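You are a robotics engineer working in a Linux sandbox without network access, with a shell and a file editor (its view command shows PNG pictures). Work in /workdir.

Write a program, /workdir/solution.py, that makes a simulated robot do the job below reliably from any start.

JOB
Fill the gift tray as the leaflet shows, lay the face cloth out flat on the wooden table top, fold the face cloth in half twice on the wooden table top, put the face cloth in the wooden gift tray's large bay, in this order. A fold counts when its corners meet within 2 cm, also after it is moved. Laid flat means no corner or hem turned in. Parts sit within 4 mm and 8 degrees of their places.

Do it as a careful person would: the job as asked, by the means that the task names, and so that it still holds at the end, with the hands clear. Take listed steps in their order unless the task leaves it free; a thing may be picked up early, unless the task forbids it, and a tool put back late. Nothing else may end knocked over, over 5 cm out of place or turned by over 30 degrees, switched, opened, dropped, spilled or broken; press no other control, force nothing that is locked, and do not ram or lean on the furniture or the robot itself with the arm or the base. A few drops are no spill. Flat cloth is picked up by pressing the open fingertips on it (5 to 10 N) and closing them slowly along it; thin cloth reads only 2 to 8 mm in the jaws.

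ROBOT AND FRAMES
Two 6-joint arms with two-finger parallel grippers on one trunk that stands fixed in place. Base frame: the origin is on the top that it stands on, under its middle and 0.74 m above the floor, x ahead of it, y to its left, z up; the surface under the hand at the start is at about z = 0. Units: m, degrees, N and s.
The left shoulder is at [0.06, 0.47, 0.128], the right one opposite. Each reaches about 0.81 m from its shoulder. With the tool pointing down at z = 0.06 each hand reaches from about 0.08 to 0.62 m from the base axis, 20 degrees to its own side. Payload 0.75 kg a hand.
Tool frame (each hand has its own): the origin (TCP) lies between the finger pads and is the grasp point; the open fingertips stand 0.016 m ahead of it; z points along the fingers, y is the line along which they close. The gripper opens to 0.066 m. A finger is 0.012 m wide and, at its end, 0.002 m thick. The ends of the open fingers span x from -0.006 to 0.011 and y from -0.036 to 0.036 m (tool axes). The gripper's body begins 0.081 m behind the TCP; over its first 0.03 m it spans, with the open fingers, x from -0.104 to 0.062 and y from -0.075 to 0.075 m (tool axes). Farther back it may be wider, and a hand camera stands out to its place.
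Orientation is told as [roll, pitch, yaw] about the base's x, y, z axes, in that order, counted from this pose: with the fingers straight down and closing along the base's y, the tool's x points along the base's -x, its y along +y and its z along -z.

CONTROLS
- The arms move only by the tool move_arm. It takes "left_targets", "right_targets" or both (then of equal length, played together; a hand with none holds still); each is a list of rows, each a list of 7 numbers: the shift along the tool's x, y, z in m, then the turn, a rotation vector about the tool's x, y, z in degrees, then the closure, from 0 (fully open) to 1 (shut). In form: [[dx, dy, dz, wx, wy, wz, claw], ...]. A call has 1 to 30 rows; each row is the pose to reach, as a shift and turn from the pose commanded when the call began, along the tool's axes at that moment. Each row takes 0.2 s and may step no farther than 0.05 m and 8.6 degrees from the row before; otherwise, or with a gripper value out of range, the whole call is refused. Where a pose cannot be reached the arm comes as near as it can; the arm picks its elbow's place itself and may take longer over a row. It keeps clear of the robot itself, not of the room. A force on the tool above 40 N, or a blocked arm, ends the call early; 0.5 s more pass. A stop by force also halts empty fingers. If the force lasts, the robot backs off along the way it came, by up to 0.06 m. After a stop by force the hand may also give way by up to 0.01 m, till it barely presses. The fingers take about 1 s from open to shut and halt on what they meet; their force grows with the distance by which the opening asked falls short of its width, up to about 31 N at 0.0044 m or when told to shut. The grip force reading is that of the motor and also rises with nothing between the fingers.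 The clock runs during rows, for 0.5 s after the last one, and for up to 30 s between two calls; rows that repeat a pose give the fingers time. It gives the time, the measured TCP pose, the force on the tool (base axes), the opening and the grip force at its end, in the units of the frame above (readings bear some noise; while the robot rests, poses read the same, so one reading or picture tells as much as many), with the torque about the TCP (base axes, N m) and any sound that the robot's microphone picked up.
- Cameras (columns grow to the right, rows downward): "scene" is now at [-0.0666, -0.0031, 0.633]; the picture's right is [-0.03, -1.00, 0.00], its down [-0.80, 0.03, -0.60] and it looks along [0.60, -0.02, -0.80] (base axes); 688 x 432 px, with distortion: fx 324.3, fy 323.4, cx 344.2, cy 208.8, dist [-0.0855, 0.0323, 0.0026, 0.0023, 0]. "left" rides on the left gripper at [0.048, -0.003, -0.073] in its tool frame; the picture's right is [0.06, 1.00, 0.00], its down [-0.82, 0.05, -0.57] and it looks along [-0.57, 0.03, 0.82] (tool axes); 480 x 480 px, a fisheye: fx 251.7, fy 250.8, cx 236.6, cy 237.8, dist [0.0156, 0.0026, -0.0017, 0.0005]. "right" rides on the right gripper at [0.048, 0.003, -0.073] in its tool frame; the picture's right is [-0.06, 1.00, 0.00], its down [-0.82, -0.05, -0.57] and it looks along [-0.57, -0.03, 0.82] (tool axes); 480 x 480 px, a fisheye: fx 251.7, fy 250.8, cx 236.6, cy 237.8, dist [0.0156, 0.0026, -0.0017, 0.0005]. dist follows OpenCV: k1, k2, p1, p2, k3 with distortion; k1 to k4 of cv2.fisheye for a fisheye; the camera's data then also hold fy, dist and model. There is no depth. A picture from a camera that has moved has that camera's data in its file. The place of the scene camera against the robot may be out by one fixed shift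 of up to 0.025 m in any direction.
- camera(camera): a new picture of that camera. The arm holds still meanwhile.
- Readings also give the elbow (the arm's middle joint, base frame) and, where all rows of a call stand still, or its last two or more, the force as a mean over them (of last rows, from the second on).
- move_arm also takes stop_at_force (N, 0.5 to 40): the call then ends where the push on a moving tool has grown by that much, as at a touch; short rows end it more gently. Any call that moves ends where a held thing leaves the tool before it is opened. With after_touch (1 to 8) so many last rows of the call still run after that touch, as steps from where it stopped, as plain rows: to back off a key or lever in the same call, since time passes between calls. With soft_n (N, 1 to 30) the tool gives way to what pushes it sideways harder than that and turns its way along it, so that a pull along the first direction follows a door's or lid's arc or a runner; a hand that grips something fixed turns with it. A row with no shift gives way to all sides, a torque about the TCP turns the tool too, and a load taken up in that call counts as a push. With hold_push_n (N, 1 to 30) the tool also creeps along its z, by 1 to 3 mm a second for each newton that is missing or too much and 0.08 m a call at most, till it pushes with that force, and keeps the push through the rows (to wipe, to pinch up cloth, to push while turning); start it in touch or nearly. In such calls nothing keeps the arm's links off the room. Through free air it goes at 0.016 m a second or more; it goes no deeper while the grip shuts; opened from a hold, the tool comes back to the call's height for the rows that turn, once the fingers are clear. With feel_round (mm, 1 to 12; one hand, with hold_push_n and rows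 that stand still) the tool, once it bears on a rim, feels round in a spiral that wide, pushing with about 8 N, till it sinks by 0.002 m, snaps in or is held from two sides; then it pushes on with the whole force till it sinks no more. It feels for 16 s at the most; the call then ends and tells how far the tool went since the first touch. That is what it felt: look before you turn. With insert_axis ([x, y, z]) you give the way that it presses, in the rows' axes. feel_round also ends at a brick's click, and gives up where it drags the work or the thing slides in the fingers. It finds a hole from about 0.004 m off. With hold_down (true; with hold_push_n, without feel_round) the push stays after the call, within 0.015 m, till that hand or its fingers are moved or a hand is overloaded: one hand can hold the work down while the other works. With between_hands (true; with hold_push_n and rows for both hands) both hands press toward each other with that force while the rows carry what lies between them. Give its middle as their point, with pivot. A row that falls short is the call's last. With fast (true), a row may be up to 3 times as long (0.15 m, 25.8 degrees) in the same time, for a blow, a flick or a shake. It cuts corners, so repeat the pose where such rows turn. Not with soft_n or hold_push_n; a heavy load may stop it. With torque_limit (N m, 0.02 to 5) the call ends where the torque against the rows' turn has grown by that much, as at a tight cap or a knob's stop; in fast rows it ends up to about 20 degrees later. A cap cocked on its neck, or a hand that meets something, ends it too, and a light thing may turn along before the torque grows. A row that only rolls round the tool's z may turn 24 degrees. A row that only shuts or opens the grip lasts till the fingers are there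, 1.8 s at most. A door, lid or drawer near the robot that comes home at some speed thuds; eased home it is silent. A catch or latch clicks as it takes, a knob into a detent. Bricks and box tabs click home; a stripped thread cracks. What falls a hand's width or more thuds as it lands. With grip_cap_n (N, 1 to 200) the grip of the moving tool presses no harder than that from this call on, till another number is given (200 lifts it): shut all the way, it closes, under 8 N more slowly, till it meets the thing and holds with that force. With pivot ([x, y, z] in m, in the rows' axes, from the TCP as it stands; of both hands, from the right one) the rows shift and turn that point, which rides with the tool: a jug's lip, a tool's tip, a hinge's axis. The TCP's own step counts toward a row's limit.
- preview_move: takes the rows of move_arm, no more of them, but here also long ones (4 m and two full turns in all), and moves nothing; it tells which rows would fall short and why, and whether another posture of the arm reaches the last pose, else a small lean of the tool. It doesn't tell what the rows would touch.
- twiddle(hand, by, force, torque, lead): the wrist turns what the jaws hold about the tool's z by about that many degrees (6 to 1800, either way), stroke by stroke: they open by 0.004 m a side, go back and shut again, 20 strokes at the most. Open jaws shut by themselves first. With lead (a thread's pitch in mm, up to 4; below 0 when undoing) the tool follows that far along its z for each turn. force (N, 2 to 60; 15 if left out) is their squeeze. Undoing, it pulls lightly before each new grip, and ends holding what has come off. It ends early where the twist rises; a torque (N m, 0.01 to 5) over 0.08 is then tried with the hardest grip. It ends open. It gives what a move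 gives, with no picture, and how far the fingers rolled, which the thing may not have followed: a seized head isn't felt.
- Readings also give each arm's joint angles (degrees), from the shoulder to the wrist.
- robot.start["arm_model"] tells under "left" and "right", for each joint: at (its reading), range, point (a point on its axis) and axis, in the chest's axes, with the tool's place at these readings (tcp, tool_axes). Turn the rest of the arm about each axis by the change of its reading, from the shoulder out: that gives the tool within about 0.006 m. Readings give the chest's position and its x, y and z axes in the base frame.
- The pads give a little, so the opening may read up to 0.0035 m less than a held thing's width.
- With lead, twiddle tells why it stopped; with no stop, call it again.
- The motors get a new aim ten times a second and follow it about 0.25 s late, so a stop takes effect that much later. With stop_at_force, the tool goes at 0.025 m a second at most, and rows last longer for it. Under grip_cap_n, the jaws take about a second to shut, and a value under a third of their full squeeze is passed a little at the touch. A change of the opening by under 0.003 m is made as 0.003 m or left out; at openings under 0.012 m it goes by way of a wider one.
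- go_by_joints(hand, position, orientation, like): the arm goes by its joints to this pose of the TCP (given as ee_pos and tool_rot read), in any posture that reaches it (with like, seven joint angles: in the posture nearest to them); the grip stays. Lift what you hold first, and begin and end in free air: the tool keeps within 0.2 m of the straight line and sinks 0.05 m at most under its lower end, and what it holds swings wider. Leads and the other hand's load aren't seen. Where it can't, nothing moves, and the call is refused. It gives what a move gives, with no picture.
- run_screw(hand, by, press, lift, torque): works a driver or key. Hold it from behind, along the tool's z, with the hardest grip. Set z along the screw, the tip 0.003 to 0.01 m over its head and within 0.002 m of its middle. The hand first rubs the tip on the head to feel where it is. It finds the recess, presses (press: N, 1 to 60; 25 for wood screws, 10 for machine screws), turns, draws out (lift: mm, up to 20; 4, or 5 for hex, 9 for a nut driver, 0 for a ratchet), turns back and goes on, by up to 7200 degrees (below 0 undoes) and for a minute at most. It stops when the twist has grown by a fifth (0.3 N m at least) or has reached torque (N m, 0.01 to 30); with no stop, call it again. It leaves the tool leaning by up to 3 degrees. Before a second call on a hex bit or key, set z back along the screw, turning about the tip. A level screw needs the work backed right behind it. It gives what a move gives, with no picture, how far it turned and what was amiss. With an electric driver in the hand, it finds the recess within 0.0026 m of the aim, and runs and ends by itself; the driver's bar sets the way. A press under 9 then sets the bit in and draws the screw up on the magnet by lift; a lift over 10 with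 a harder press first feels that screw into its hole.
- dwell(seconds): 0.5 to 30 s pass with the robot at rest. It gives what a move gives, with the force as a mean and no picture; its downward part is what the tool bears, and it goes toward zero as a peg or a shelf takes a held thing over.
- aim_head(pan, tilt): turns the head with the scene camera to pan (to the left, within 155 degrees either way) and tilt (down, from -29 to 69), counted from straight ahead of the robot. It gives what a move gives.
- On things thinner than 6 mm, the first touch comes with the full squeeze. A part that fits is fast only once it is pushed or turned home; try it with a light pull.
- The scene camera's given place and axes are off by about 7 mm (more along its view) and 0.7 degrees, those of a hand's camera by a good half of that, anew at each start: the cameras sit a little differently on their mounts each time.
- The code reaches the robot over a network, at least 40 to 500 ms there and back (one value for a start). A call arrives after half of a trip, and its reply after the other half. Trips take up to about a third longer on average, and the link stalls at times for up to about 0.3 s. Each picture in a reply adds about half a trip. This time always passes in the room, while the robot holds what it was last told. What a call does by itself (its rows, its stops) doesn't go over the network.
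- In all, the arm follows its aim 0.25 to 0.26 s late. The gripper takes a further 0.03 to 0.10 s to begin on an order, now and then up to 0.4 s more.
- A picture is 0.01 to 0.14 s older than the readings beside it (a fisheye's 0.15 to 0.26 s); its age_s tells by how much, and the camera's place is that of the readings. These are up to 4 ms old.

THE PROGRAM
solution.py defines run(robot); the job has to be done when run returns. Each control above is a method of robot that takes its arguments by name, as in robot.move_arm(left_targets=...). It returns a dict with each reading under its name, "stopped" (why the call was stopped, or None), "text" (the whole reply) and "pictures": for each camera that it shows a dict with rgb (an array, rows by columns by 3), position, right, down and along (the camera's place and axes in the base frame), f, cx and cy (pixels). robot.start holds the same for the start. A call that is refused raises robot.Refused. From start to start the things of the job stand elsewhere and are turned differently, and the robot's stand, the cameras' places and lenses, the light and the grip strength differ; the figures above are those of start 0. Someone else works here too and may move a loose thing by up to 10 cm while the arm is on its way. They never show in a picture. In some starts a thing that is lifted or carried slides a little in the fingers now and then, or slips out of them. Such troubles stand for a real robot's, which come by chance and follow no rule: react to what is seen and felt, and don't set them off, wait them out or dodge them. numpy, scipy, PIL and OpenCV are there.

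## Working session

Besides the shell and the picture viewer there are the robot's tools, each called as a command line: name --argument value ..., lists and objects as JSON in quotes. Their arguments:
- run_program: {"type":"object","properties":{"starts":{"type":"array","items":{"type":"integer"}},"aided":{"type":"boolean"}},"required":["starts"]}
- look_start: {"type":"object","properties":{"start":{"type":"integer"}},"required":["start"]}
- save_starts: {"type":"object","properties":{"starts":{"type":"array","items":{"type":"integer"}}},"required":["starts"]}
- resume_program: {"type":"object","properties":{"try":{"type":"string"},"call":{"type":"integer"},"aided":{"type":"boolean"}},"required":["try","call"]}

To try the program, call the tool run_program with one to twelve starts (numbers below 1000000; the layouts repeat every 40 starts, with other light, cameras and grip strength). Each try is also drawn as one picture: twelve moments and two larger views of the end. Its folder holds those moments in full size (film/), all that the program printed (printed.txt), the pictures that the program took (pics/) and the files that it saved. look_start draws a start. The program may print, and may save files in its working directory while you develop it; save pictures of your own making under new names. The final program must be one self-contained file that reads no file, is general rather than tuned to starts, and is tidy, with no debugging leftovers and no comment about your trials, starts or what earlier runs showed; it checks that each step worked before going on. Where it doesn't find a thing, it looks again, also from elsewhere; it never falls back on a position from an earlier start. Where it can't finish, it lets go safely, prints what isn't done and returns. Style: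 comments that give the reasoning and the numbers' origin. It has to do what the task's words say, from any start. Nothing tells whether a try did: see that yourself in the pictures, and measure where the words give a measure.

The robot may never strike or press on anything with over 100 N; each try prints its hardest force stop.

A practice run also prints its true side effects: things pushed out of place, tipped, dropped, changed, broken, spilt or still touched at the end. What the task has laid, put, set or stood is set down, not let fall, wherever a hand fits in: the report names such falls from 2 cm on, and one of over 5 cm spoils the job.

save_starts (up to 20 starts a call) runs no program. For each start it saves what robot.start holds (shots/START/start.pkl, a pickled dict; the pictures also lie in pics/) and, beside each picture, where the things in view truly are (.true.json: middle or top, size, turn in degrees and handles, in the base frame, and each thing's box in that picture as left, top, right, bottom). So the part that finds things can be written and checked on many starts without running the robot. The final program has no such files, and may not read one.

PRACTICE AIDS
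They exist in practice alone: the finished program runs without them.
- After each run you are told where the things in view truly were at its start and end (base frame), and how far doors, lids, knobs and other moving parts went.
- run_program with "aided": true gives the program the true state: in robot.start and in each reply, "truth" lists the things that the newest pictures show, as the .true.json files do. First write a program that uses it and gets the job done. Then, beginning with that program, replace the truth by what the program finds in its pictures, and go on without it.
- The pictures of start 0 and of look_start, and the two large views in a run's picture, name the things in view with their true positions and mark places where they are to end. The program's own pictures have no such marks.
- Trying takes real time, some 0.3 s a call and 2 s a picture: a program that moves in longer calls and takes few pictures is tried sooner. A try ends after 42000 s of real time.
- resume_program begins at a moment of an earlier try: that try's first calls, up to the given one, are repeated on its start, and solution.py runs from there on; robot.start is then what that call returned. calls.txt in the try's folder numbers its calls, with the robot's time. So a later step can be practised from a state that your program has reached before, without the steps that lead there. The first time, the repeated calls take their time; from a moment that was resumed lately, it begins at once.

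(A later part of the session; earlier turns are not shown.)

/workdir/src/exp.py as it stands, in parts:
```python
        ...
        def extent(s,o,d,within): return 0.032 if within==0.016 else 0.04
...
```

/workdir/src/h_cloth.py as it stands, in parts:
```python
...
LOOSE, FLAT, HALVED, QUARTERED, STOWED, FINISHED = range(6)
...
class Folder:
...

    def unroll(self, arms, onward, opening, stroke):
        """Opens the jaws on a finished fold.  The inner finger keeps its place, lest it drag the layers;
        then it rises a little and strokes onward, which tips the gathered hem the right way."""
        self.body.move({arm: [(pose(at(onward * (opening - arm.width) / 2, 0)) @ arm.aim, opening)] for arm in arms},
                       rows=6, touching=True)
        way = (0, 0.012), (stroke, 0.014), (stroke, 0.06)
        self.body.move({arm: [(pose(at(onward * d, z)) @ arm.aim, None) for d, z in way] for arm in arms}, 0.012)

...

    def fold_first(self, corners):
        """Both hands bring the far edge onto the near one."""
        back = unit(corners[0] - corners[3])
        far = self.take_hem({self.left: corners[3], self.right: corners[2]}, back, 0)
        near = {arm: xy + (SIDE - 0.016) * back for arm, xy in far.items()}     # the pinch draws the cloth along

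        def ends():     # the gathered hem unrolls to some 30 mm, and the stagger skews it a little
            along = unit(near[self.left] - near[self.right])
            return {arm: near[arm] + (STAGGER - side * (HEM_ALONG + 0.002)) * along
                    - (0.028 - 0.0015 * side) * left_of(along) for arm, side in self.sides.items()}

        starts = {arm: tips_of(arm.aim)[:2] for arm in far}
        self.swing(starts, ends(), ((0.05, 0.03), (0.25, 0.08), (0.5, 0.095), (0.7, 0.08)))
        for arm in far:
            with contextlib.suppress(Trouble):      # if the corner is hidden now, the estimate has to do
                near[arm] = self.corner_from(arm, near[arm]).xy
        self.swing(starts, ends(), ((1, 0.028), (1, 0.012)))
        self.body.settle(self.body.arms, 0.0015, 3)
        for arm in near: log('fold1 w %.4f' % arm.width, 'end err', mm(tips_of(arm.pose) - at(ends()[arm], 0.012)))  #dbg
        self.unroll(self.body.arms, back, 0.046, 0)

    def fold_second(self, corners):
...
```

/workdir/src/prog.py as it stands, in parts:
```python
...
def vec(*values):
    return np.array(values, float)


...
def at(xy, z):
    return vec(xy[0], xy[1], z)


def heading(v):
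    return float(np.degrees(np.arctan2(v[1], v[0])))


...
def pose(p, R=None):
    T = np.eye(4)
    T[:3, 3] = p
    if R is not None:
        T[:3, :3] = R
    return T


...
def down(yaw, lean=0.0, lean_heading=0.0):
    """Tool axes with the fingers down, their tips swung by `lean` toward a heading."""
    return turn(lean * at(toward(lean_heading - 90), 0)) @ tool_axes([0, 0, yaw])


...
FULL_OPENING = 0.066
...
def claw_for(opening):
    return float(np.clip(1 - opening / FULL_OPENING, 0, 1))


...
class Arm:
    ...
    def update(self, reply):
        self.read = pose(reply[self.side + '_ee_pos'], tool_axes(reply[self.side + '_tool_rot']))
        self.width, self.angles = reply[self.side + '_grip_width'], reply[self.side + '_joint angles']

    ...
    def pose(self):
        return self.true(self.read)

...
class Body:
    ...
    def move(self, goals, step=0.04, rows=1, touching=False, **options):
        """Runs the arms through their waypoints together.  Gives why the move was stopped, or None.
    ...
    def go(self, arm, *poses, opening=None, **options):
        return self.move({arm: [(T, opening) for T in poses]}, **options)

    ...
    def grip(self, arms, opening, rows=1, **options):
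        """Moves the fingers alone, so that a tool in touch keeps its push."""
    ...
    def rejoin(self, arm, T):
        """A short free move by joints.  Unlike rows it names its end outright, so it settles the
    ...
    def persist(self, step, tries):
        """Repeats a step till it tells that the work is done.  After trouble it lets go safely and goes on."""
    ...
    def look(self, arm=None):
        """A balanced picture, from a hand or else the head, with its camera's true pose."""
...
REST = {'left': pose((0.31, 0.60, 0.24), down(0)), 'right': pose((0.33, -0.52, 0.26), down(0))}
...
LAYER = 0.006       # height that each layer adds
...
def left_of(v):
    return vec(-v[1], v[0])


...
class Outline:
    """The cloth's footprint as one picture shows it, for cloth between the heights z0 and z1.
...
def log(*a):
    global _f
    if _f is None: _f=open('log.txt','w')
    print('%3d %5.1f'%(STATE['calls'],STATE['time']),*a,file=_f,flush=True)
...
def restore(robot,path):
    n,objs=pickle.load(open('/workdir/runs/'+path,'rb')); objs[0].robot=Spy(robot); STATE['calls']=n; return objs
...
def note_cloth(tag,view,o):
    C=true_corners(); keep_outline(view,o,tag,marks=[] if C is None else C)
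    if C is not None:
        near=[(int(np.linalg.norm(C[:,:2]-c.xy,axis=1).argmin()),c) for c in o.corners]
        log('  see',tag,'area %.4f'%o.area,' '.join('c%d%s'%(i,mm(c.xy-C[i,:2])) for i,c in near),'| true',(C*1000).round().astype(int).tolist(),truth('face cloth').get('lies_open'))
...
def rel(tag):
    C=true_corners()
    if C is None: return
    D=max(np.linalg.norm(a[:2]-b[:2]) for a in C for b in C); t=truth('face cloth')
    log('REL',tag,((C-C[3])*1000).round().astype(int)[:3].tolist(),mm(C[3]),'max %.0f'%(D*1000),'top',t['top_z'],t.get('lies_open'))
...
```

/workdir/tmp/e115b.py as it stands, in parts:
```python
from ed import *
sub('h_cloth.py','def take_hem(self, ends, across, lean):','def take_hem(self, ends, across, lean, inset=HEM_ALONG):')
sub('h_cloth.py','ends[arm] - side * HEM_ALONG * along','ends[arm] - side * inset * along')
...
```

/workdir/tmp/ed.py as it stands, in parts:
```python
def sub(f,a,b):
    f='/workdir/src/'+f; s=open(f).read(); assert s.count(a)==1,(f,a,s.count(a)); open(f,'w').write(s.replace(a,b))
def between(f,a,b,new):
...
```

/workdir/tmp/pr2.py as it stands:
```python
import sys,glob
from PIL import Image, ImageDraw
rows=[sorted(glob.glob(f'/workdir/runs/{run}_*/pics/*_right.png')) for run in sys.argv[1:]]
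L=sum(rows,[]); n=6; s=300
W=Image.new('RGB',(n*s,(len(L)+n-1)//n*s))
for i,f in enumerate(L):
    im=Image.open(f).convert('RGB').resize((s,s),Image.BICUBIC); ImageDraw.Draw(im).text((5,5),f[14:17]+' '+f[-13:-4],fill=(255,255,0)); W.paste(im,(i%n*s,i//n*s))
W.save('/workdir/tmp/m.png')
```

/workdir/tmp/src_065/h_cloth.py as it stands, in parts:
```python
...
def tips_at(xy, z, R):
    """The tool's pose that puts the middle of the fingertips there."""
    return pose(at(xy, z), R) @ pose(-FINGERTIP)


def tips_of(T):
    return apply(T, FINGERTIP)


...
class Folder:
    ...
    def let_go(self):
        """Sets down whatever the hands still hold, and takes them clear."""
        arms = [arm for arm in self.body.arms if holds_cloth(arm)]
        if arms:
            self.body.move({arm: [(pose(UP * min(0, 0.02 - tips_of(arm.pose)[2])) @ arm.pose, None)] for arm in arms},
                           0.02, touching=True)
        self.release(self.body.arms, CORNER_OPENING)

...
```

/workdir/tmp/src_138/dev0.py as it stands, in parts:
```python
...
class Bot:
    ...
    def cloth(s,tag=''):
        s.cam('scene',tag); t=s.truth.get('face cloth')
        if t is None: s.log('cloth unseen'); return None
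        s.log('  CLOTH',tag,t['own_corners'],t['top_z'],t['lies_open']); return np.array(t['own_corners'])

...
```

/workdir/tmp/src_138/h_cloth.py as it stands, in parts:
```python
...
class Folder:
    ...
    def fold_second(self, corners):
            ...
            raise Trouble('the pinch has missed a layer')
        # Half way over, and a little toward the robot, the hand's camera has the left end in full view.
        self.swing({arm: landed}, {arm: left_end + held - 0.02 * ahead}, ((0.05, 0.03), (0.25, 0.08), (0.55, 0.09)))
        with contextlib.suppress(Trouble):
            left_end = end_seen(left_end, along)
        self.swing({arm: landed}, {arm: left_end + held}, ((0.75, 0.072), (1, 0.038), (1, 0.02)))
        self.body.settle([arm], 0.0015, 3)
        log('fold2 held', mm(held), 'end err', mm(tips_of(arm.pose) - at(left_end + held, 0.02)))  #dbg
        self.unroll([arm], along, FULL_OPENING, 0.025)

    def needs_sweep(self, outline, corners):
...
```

resume_program --try "139_start209" --call 230 --aided true

```text
start 209: the program ran to its end; ended at 368 s after 36 calls; force stops 0; side effects: face cloth is still touched; picture: runs/160_start209/film.png
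truly, at the start (base frame, m): wooden gift tray middle [0.316, 0.44, 0.018], turned -90.0 degrees; slatted soap dish middle [0.486, 0.535, 0.024], turned -90.0 degrees; blossom bath soap middle [0.486, 0.445, 0.021], turned -90.0 degrees; hand balm tin middle [0.465, 0.379, 0.025], turned 169.0 degrees; face cloth middle [0.375, -0.344, 0.007], its own corners [[0.348, -0.389, 0.008], [0.478, -0.527, 0.024], [0.301, -0.294, 0.008], [0.31, -0.154, 0.003]], 62% lying open; wooden table top top [0.346, 0.12, 0.0], turned -90.0 degrees; wooden gift tray's large bay top [0.316, 0.487, 0.006], turned -90.0 degrees; gift board middle [0.486, 0.45, 0.004], turned -90.0 degrees
truly, at the end (base frame, m): wooden gift tray middle [0.318, 0.44, 0.018], turned -90.0 degrees; slatted soap dish middle [0.355, 0.341, 0.022], turned -90.0 degrees; blossom bath soap middle [0.356, 0.341, 0.045], turned -90.0 degrees; hand balm tin middle [0.264, 0.341, 0.023], turned 172.0 degrees; face cloth middle [0.317, -0.469, 0.1], its own corners [[0.403, -0.51, 0.047], [0.32, -0.526, 0.174], [0.252, -0.484, 0.003], [0.238, -0.402, 0.003]], 21% lying open; wooden table top top [0.346, 0.12, 0.0], turned -90.0 degrees; wooden gift tray's large bay top [0.318, 0.487, 0.006], turned -90.0 degrees; microwave door middle [0.346, -0.804, 0.311], turned to 0.0 degrees (shut 0.0, open 100.0); gift board middle [0.486, 0.45, 0.004], turned -90.0 degrees; bath gift leaflet middle [0.636, 0.55, 0.133], turned -90.0 degrees; top left sink unit drawer middle [0.375, -0.891, 0.047], slid to 0.0 (shut 0.0, open 0.475)
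truly, parts that move: top left sink unit drawer slides from 0 (shut) to 475 (open) mm: 0 at the start, 0 to 0 on the way, 0 at the end; microwave door turns from 0 (shut) to 100 (open) degrees: 0 at the start, 0 to 0 on the way, 0 at the end
The face cloth has caught on a finger; its corners may no longer meet.
The face cloth has caught on a finger; its corners may no longer meet.
The face cloth has caught on a finger; its corners may no longer meet.
```

resume_program --try "139_start209" --call 230 --aided true

```text
start 209: the program ran to its end; ended at 367 s after 36 calls; force stops 0; side effects: face cloth is still touched; picture: runs/161_start209/film.png
truly, at the start (base frame, m): wooden gift tray middle [0.316, 0.44, 0.018], turned -90.0 degrees; slatted soap dish middle [0.486, 0.535, 0.024], turned -90.0 degrees; blossom bath soap middle [0.486, 0.445, 0.021], turned -90.0 degrees; hand balm tin middle [0.465, 0.379, 0.025], turned 169.0 degrees; face cloth middle [0.375, -0.344, 0.007], its own corners [[0.348, -0.389, 0.008], [0.478, -0.527, 0.024], [0.301, -0.294, 0.008], [0.31, -0.154, 0.003]], 62% lying open; wooden table top top [0.346, 0.12, 0.0], turned -90.0 degrees; wooden gift tray's large bay top [0.316, 0.487, 0.006], turned -90.0 degrees; gift board middle [0.486, 0.45, 0.004], turned -90.0 degrees
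truly, at the end (base frame, m): wooden gift tray middle [0.318, 0.44, 0.018], turned -90.0 degrees; slatted soap dish middle [0.355, 0.341, 0.022], turned -90.0 degrees; blossom bath soap middle [0.356, 0.341, 0.045], turned -90.0 degrees; hand balm tin middle [0.264, 0.341, 0.023], turned 172.0 degrees; face cloth middle [0.319, -0.47, 0.101], its own corners [[0.372, -0.49, 0.047], [0.317, -0.525, 0.175], [0.256, -0.491, 0.003], [0.242, -0.399, 0.003]], 21% lying open; wooden table top top [0.346, 0.12, 0.0], turned -90.0 degrees; wooden gift tray's large bay top [0.318, 0.487, 0.006], turned -90.0 degrees; microwave door middle [0.346, -0.804, 0.311], turned to 0.0 degrees (shut 0.0, open 100.0); gift board middle [0.486, 0.45, 0.004], turned -90.0 degrees; bath gift leaflet middle [0.636, 0.55, 0.133], turned -90.0 degrees; top left sink unit drawer middle [0.375, -0.891, 0.047], slid to 0.0 (shut 0.0, open 0.475)
truly, parts that move: top left sink unit drawer slides from 0 (shut) to 475 (open) mm: 0 at the start, 0 to 0 on the way, 0 at the end; microwave door turns from 0 (shut) to 100 (open) degrees: 0 at the start, 0 to 0 on the way, 0 at the end
The face cloth has caught on a finger; its corners may no longer meet.
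The face cloth has caught on a finger; its corners may no longer meet.
The face cloth has caught on a finger; its corners may no longer meet.
```

resume_program --try "139_start209" --call 230 --aided true

```text
start 209: the program ran to its end; ended at 366 s after 37 calls; force stops 0; side effects: face cloth is still touched; picture: runs/162_start209/film.png
truly, at the start (base frame, m): wooden gift tray middle [0.316, 0.44, 0.018], turned -90.0 degrees; slatted soap dish middle [0.486, 0.535, 0.024], turned -90.0 degrees; blossom bath soap middle [0.486, 0.445, 0.021], turned -90.0 degrees; hand balm tin middle [0.465, 0.379, 0.025], turned 169.0 degrees; face cloth middle [0.375, -0.344, 0.007], its own corners [[0.348, -0.389, 0.008], [0.478, -0.527, 0.024], [0.301, -0.294, 0.008], [0.31, -0.154, 0.003]], 62% lying open; wooden table top top [0.346, 0.12, 0.0], turned -90.0 degrees; wooden gift tray's large bay top [0.316, 0.487, 0.006], turned -90.0 degrees; gift board middle [0.486, 0.45, 0.004], turned -90.0 degrees
truly, at the end (base frame, m): wooden gift tray middle [0.318, 0.44, 0.018], turned -90.0 degrees; slatted soap dish middle [0.355, 0.341, 0.022], turned -90.0 degrees; blossom bath soap middle [0.356, 0.341, 0.045], turned -90.0 degrees; hand balm tin middle [0.264, 0.341, 0.023], turned 172.0 degrees; face cloth middle [0.32, -0.473, 0.099], its own corners [[0.392, -0.523, 0.044], [0.312, -0.551, 0.187], [0.25, -0.487, 0.004], [0.236, -0.421, 0.003]], 20% lying open; wooden table top top [0.346, 0.12, 0.0], turned -90.0 degrees; wooden gift tray's large bay top [0.318, 0.487, 0.006], turned -90.0 degrees; microwave door middle [0.346, -0.804, 0.311], turned to 0.0 degrees (shut 0.0, open 100.0); gift board middle [0.486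, 0.45, 0.004], turned -90.0 degrees; bath gift leaflet middle [0.636, 0.55, 0.133], turned -90.0 degrees; top left sink unit drawer middle [0.375, -0.891, 0.047], slid to 0.0 (shut 0.0, open 0.475)
truly, parts that move: top left sink unit drawer slides from 0 (shut) to 475 (open) mm: 0 at the start, 0 to 0 on the way, 0 at the end; microwave door turns from 0 (shut) to 100 (open) degrees: 0 at the start, 0 to 0 on the way, 0 at the end
The face cloth has caught on a finger; its corners may no longer meet.
The face cloth has caught on a finger; its corners may no longer meet.
The face cloth has caught on a finger; its corners may no longer meet.
```

```bash
cd /workdir && for r in $(ls runs | tail -3); do echo $r; grep -E "REL|caught|TROUBLE|GAVE" runs/$r/log.txt | cut -c1-190; done; python3 tmp/pr2.py $(ls runs | tail -3 | cut -c1-3)
```

```text
160_start209
216 316.4   caught [1 1 1 1 1 1 1 1 1 1 1 1 1 1 1 1 1 1 1]
216 316.4 NOTE caught
225 334.8   caught [1 1 1 1 1 1 1 1 1 1 1 1 1 1 1 1 1 1 1]
225 334.8 NOTE caught
234 348.0   caught [1 1 1 1 1 1 1 1 1 1 1 1 1 1 1 1 1 1 1]
234 348.0 NOTE caught
247 367.3 REL end [[166, -102, 44], [82, -124, 171], [14, -82, 0]] [238.0 -402.0 3.0] max 195 top 0.248 0.21
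161_start209
216 316.3   caught [1 1 1 1 1 1 1 1 1 1 1 1 1 1 1 1 1 1 1]
216 316.3 NOTE caught
225 332.5   caught [1 1 1 1 1 1 1 1 1 1 1 1 1 1 1 1 1 1 1]
225 332.5 NOTE caught
234 346.8   caught [1 1 1 1 1 1 1 1 1 1 1 1 1 1 1 1 1 1 1]
234 346.8 NOTE caught
247 365.8 REL end [[132, -92, 45], [76, -127, 172], [14, -92, 0]] [242.0 -399.0 3.0] max 161 top 0.25 0.21
162_start209
216 316.3   caught [1 1 1 1 1 1 1 1 1 1 1 1 1 1 1 1 1 1 1]
216 316.3 NOTE caught
225 330.5   caught [1 1 1 1 1 1 1 1 1 1 1 1 1 1 1 1 1 1 1]
225 330.5 NOTE caught
234 344.8   caught [1 1 1 1 1 1 1 1 1 1 1 1 1 1 1 1 1 1 1]
234 344.8 NOTE caught
248 365.2 REL end [[156, -99, 41], [76, -130, 184], [14, -66, 1]] [236.0 -421.0 3.0] max 185 top 0.249 0.2
```

View /workdir/tmp/m.png

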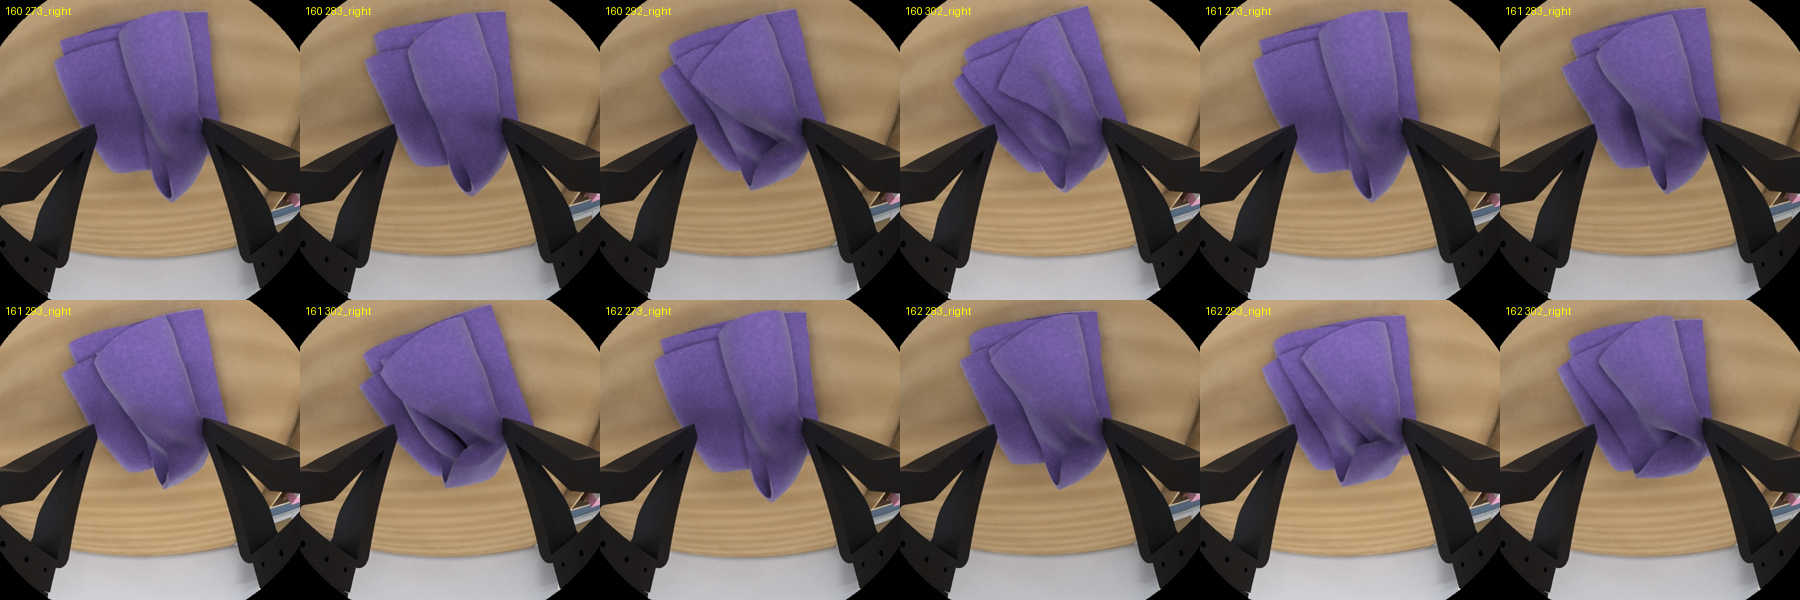

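```bash
cd /workdir/tmp && cp src_138/h_cloth.py ../src/h_cloth.py && python3 - <<'E'
from ed import *
F='h_cloth.py'
s=open('/workdir/src/'+F).read()
a=s.index("    def unroll("); b=s.index("    def fold_first")
s=s[:a]+'''    def let_go(self, arms, onward, opening):
        """Opens the jaws on a finished fold.  The inner finger keeps its place, lest it drag the layers."""
        self.body.move({arm: [(pose(at(onward * (opening - arm.width) / 2, 0)) @ arm.aim, opening)] for arm in arms},
                       rows=6, touching=True)

    def unroll(self, arms, onward, stroke):
        """The opened fingers rise a little and stroke onward, which tips the gathered hem the right way."""
        way = (0, 0.012), (stroke, 0.014), (stroke, 0.06)
        self.body.move({arm: [(pose(at(onward * d, z)) @ arm.aim, None) for d, z in way] for arm in arms}, 0.012)

    def has_followed(self, arm, along):
        """Whether the stack has gone along with the opening finger.  Else its fold stays 0.12 m behind the hand."""
        spot = tips_of(arm.pose)[:2] + 0.03 * left_of(along)
        outline = Outline(self.body.look(arm), 0, 4 * LAYER, spot, 0.16)
        note_cloth('opened', outline.view, outline); log('  spine %.0f' % (1000 * outline.extent(spot, -along, 0.02)))  #dbg
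        with contextlib.suppress(Trouble):
            return outline.extent(spot, -along, 0.02) < 0.095
        return False

    def unhook(self, arm, along):
        """Gathers the hem again and leans the hand, so that the inner finger pins it.  Opening the jaws then
        draws the outer one out of the cloth."""
        opened = arm.aim
        self.body.grip([arm], 0.013, 4)
        self.body.go(arm, tips_at(tips_of(opened), 0.01, down(heading(along) - 90, 12, heading(along))), touching=True)
        for opening in (None, FULL_OPENING):
            self.body.grip([arm], opening, 6, hold_push_n=10)
        self.body.rejoin(arm, pose(at(0.01 * along, 0.004)) @ opened)

'''+s[b:]
open('/workdir/src/'+F,'w').write(s)
sub(F,"        self.unroll(self.body.arms, back, 0.046, 0)\n","        self.let_go(self.body.arms, back, 0.046)\n        self.unroll(self.body.arms, back, 0)\n")
sub(F,'''        self.unroll([arm], along, FULL_OPENING, 0.025)
''','''        self.let_go([arm], along, FULL_OPENING)
        if self.has_followed(arm, along):       # a thin fingertip that is pressed on two layers can hook into them
            log('NOTE caught')  #dbg
            self.unhook(arm, along)
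        self.unroll([arm], along, 0.025)
''')
E
cd ..; cat >> src/exp.py <<'E'

def snag2(robot,nudge=(0,0,0),go_on=True):
    body,f,corners=restore(robot,'145_start209/cp_step1.pkl'); arm=body.right; along=vec(0,1)
    body.setbacks=Trouble,robot.Refused,ValueError,cv2.error
    for a in body.arms: a.update(robot.start); a.command=a.read; a.aim=a.pose; a.unsure=False; a.claw=claw_for(a.width)
    body.rejoin(body.left,REST['left']); body.rejoin(arm,pose(nudge)@arm.pose)
    if f.has_followed(arm,along): f.unhook(arm,along); body.look(arm)
    f.unroll([arm],along,0.025); body.look(arm); f.stage=QUARTERED
    body.persist(f.advance,4 if go_on else 0); body.look(); rel('end')
E
python3 build.py dev tmp/main_q.py; printf 'snag2(robot)\nsnag2(robot,(0.001,-0.002,0))\nsnag2(robot,(-0.001,0.002,0.001))\n' > tmp/queue.txt
```

```text
(no output)
```

resume_program --try "139_start209" --call 230 --aided true

```text
start 209: the program ran to its end; ended at 393 s after 51 calls; force stops 0; side effects: none; picture: runs/163_start209/film.png
truly, at the start (base frame, m): wooden gift tray middle [0.316, 0.44, 0.018], turned -90.0 degrees; slatted soap dish middle [0.486, 0.535, 0.024], turned -90.0 degrees; blossom bath soap middle [0.486, 0.445, 0.021], turned -90.0 degrees; hand balm tin middle [0.465, 0.379, 0.025], turned 169.0 degrees; face cloth middle [0.375, -0.344, 0.007], its own corners [[0.348, -0.389, 0.008], [0.478, -0.527, 0.024], [0.301, -0.294, 0.008], [0.31, -0.154, 0.003]], 62% lying open; wooden table top top [0.346, 0.12, 0.0], turned -90.0 degrees; wooden gift tray's large bay top [0.316, 0.487, 0.006], turned -90.0 degrees; gift board middle [0.486, 0.45, 0.004], turned -90.0 degrees
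truly, at the end (base frame, m): wooden gift tray middle [0.318, 0.44, 0.018], turned -90.0 degrees; slatted soap dish middle [0.355, 0.341, 0.022], turned -90.0 degrees; blossom bath soap middle [0.356, 0.341, 0.045], turned -90.0 degrees; hand balm tin middle [0.264, 0.341, 0.023], turned 172.0 degrees; face cloth middle [0.321, 0.491, 0.019], its own corners [[0.262, 0.419, 0.03], [0.243, 0.415, 0.023], [0.243, 0.423, 0.013], [0.262, 0.423, 0.009]], 27% lying open; wooden table top top [0.346, 0.12, 0.0], turned -90.0 degrees; wooden gift tray's large bay top [0.318, 0.487, 0.006], turned -90.0 degrees; gift board middle [0.486, 0.45, 0.004], turned -90.0 degrees; microwave door middle [0.346, -0.804, 0.311], turned to 0.0 degrees (shut 0.0, open 100.0); bath gift leaflet middle [0.636, 0.55, 0.133], turned -90.0 degrees; top left sink unit drawer middle [0.375, -0.891, 0.047], slid to 0.0 (shut 0.0, open 0.475)
truly, parts that move: top left sink unit drawer slides from 0 (shut) to 475 (open) mm: 0 at the start, 0 to 0 on the way, 0 at the end; microwave door turns from 0 (shut) to 100 (open) degrees: 0 at the start, 0 to 0 on the way, 0 at the end
```

resume_program --try "139_start209" --call 230 --aided true

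```text
start 209: the program ran to its end; ended at 392 s after 50 calls; force stops 0; side effects: none; picture: runs/164_start209/film.png
truly, at the start (base frame, m): wooden gift tray middle [0.316, 0.44, 0.018], turned -90.0 degrees; slatted soap dish middle [0.486, 0.535, 0.024], turned -90.0 degrees; blossom bath soap middle [0.486, 0.445, 0.021], turned -90.0 degrees; hand balm tin middle [0.465, 0.379, 0.025], turned 169.0 degrees; face cloth middle [0.375, -0.344, 0.007], its own corners [[0.348, -0.389, 0.008], [0.478, -0.527, 0.024], [0.301, -0.294, 0.008], [0.31, -0.154, 0.003]], 62% lying open; wooden table top top [0.346, 0.12, 0.0], turned -90.0 degrees; wooden gift tray's large bay top [0.316, 0.487, 0.006], turned -90.0 degrees; gift board middle [0.486, 0.45, 0.004], turned -90.0 degrees
truly, at the end (base frame, m): wooden gift tray middle [0.318, 0.44, 0.018], turned -90.0 degrees; slatted soap dish middle [0.355, 0.341, 0.022], turned -90.0 degrees; blossom bath soap middle [0.356, 0.341, 0.045], turned -90.0 degrees; hand balm tin middle [0.264, 0.341, 0.023], turned 172.0 degrees; face cloth middle [0.318, 0.487, 0.02], its own corners [[0.251, 0.426, 0.031], [0.232, 0.422, 0.025], [0.23, 0.432, 0.015], [0.248, 0.427, 0.009]], 27% lying open; wooden table top top [0.346, 0.12, 0.0], turned -90.0 degrees; wooden gift tray's large bay top [0.318, 0.487, 0.006], turned -90.0 degrees; gift board middle [0.486, 0.45, 0.004], turned -90.0 degrees; microwave door middle [0.346, -0.804, 0.311], turned to 0.0 degrees (shut 0.0, open 100.0); bath gift leaflet middle [0.636, 0.55, 0.133], turned -90.0 degrees; top left sink unit drawer middle [0.375, -0.891, 0.047], slid to 0.0 (shut 0.0, open 0.475)
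truly, parts that move: top left sink unit drawer slides from 0 (shut) to 475 (open) mm: 0 at the start, 0 to 0 on the way, 0 at the end; microwave door turns from 0 (shut) to 100 (open) degrees: 0 at the start, 0 to 0 on the way, 0 at the end
```

```bash
cd /workdir && for r in $(ls runs | tail -2); do echo $r; grep -E "REL|spine|NOTE|TROUBLE|GAVE" runs/$r/log.txt | cut -c1-190; done; python3 tmp/pr2.py $(ls runs | tail -2 | cut -c1-3)
```

```text
163_start209
215 314.2   spine 77
228 337.5 REL step2 [[-4, -4, 28], [-8, 15, 15], [-10, 13, 7]] [150.0 100.0 3.0] max 19 top 0.044 0.28
228 337.5 NOTE bring [-9.0 46.2]
241 356.7 REL step2 [[-6, -2, 23], [-8, 15, 15], [-9, 14, 7]] [162.0 64.0 3.0] max 17 top 0.043 0.28
261 392.4 REL stowed [[0, -4, 21], [-19, -8, 14], [-19, 0, 4]] [262.0 423.0 9.0] max 21 top 0.05 0.27
262 392.4 REL end [[0, -4, 21], [-19, -8, 14], [-19, 0, 4]] [262.0 423.0 9.0] max 21 top 0.05 0.27
164_start209
215 314.2   spine 76
228 337.1 REL step2 [[0, -3, 27], [-9, 12, 15], [-8, 12, 8]] [149.0 98.0 3.0] max 17 top 0.043 0.27
228 337.1 NOTE bring [-7.8 44.0]
241 356.3 REL step2 [[-4, -2, 22], [-8, 13, 15], [-7, 13, 7]] [159.0 65.0 3.0] max 16 top 0.044 0.28
260 390.8 REL stowed [[3, -1, 22], [-16, -5, 16], [-18, 5, 6]] [248.0 427.0 9.0] max 22 top 0.06 0.27
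261 390.8 REL end [[3, -1, 22], [-16, -5, 16], [-18, 5, 6]] [248.0 427.0 9.0] max 22 top 0.06 0.27
```

View /workdir/tmp/m.png

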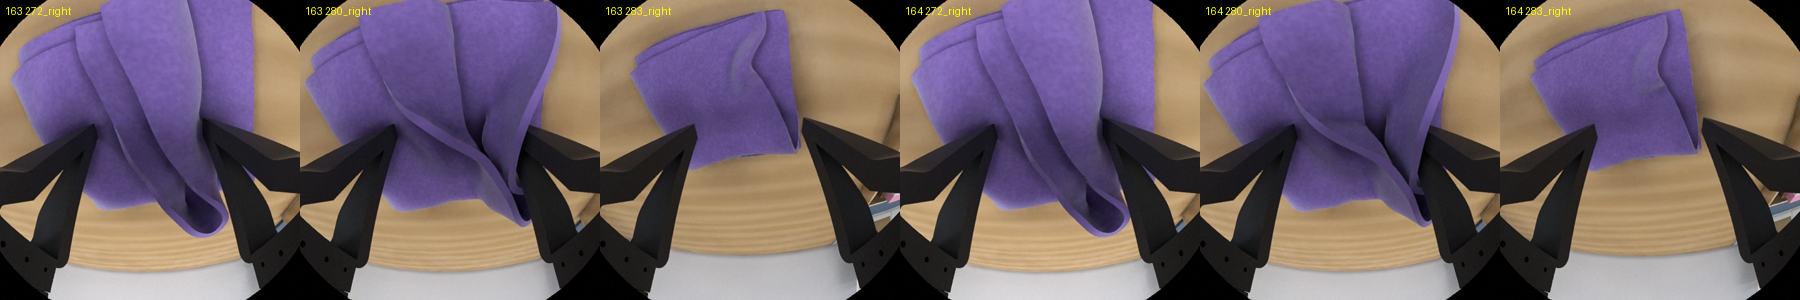

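```bash
cd /workdir/tmp && python3 - <<'E'
from ed import *
F='h_cloth.py'
s=open('/workdir/src/'+F).read()
a=s.index("    def has_followed("); b=s.index("    def fold_first")
s=s[:a]+'''    def has_followed(self, arm, along):
        """Whether the stack has gone along with the finger that has just opened.  Left alone, its second
        crease lies 0.12 m behind the hand; the finger's way would bring it 0.04 m nearer."""
        spot = tips_of(arm.pose)[:2] + 0.03 * left_of(along)        # where the fingers hide nothing
        with contextlib.suppress(Trouble):
            outline = Outline(self.body.look(arm), 0, 4 * LAYER, spot, 0.16)
            note_cloth('opened', outline.view, outline); log('  spine %.0f' % (1000 * outline.extent(spot, -along, 0.02)))  #dbg
            return outline.extent(spot, -along, 0.02) < 0.095
        return False

    def unhook(self, arm, along):
        """Gathers the hem's two layers again and leans the hand, so that the inner finger pins them.  Opening
        the jaws then draws the outer one out of the cloth."""
        opened = arm.aim
        self.body.grip([arm], 0.013, 4)
        self.body.go(arm, tips_at(tips_of(opened), 0.01, down(heading(along) - 90, 12, heading(along))), touching=True)
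        for opening in (None, FULL_OPENING):
            self.body.grip([arm], opening, 6, hold_push_n=10)
        self.body.rejoin(arm, pose(at(0.01 * along, 0.004)) @ opened)

'''+s[b:]
open('/workdir/src/'+F,'w').write(s)
E
cd ..; python3 build.py dev
```

```text
(no output)
```

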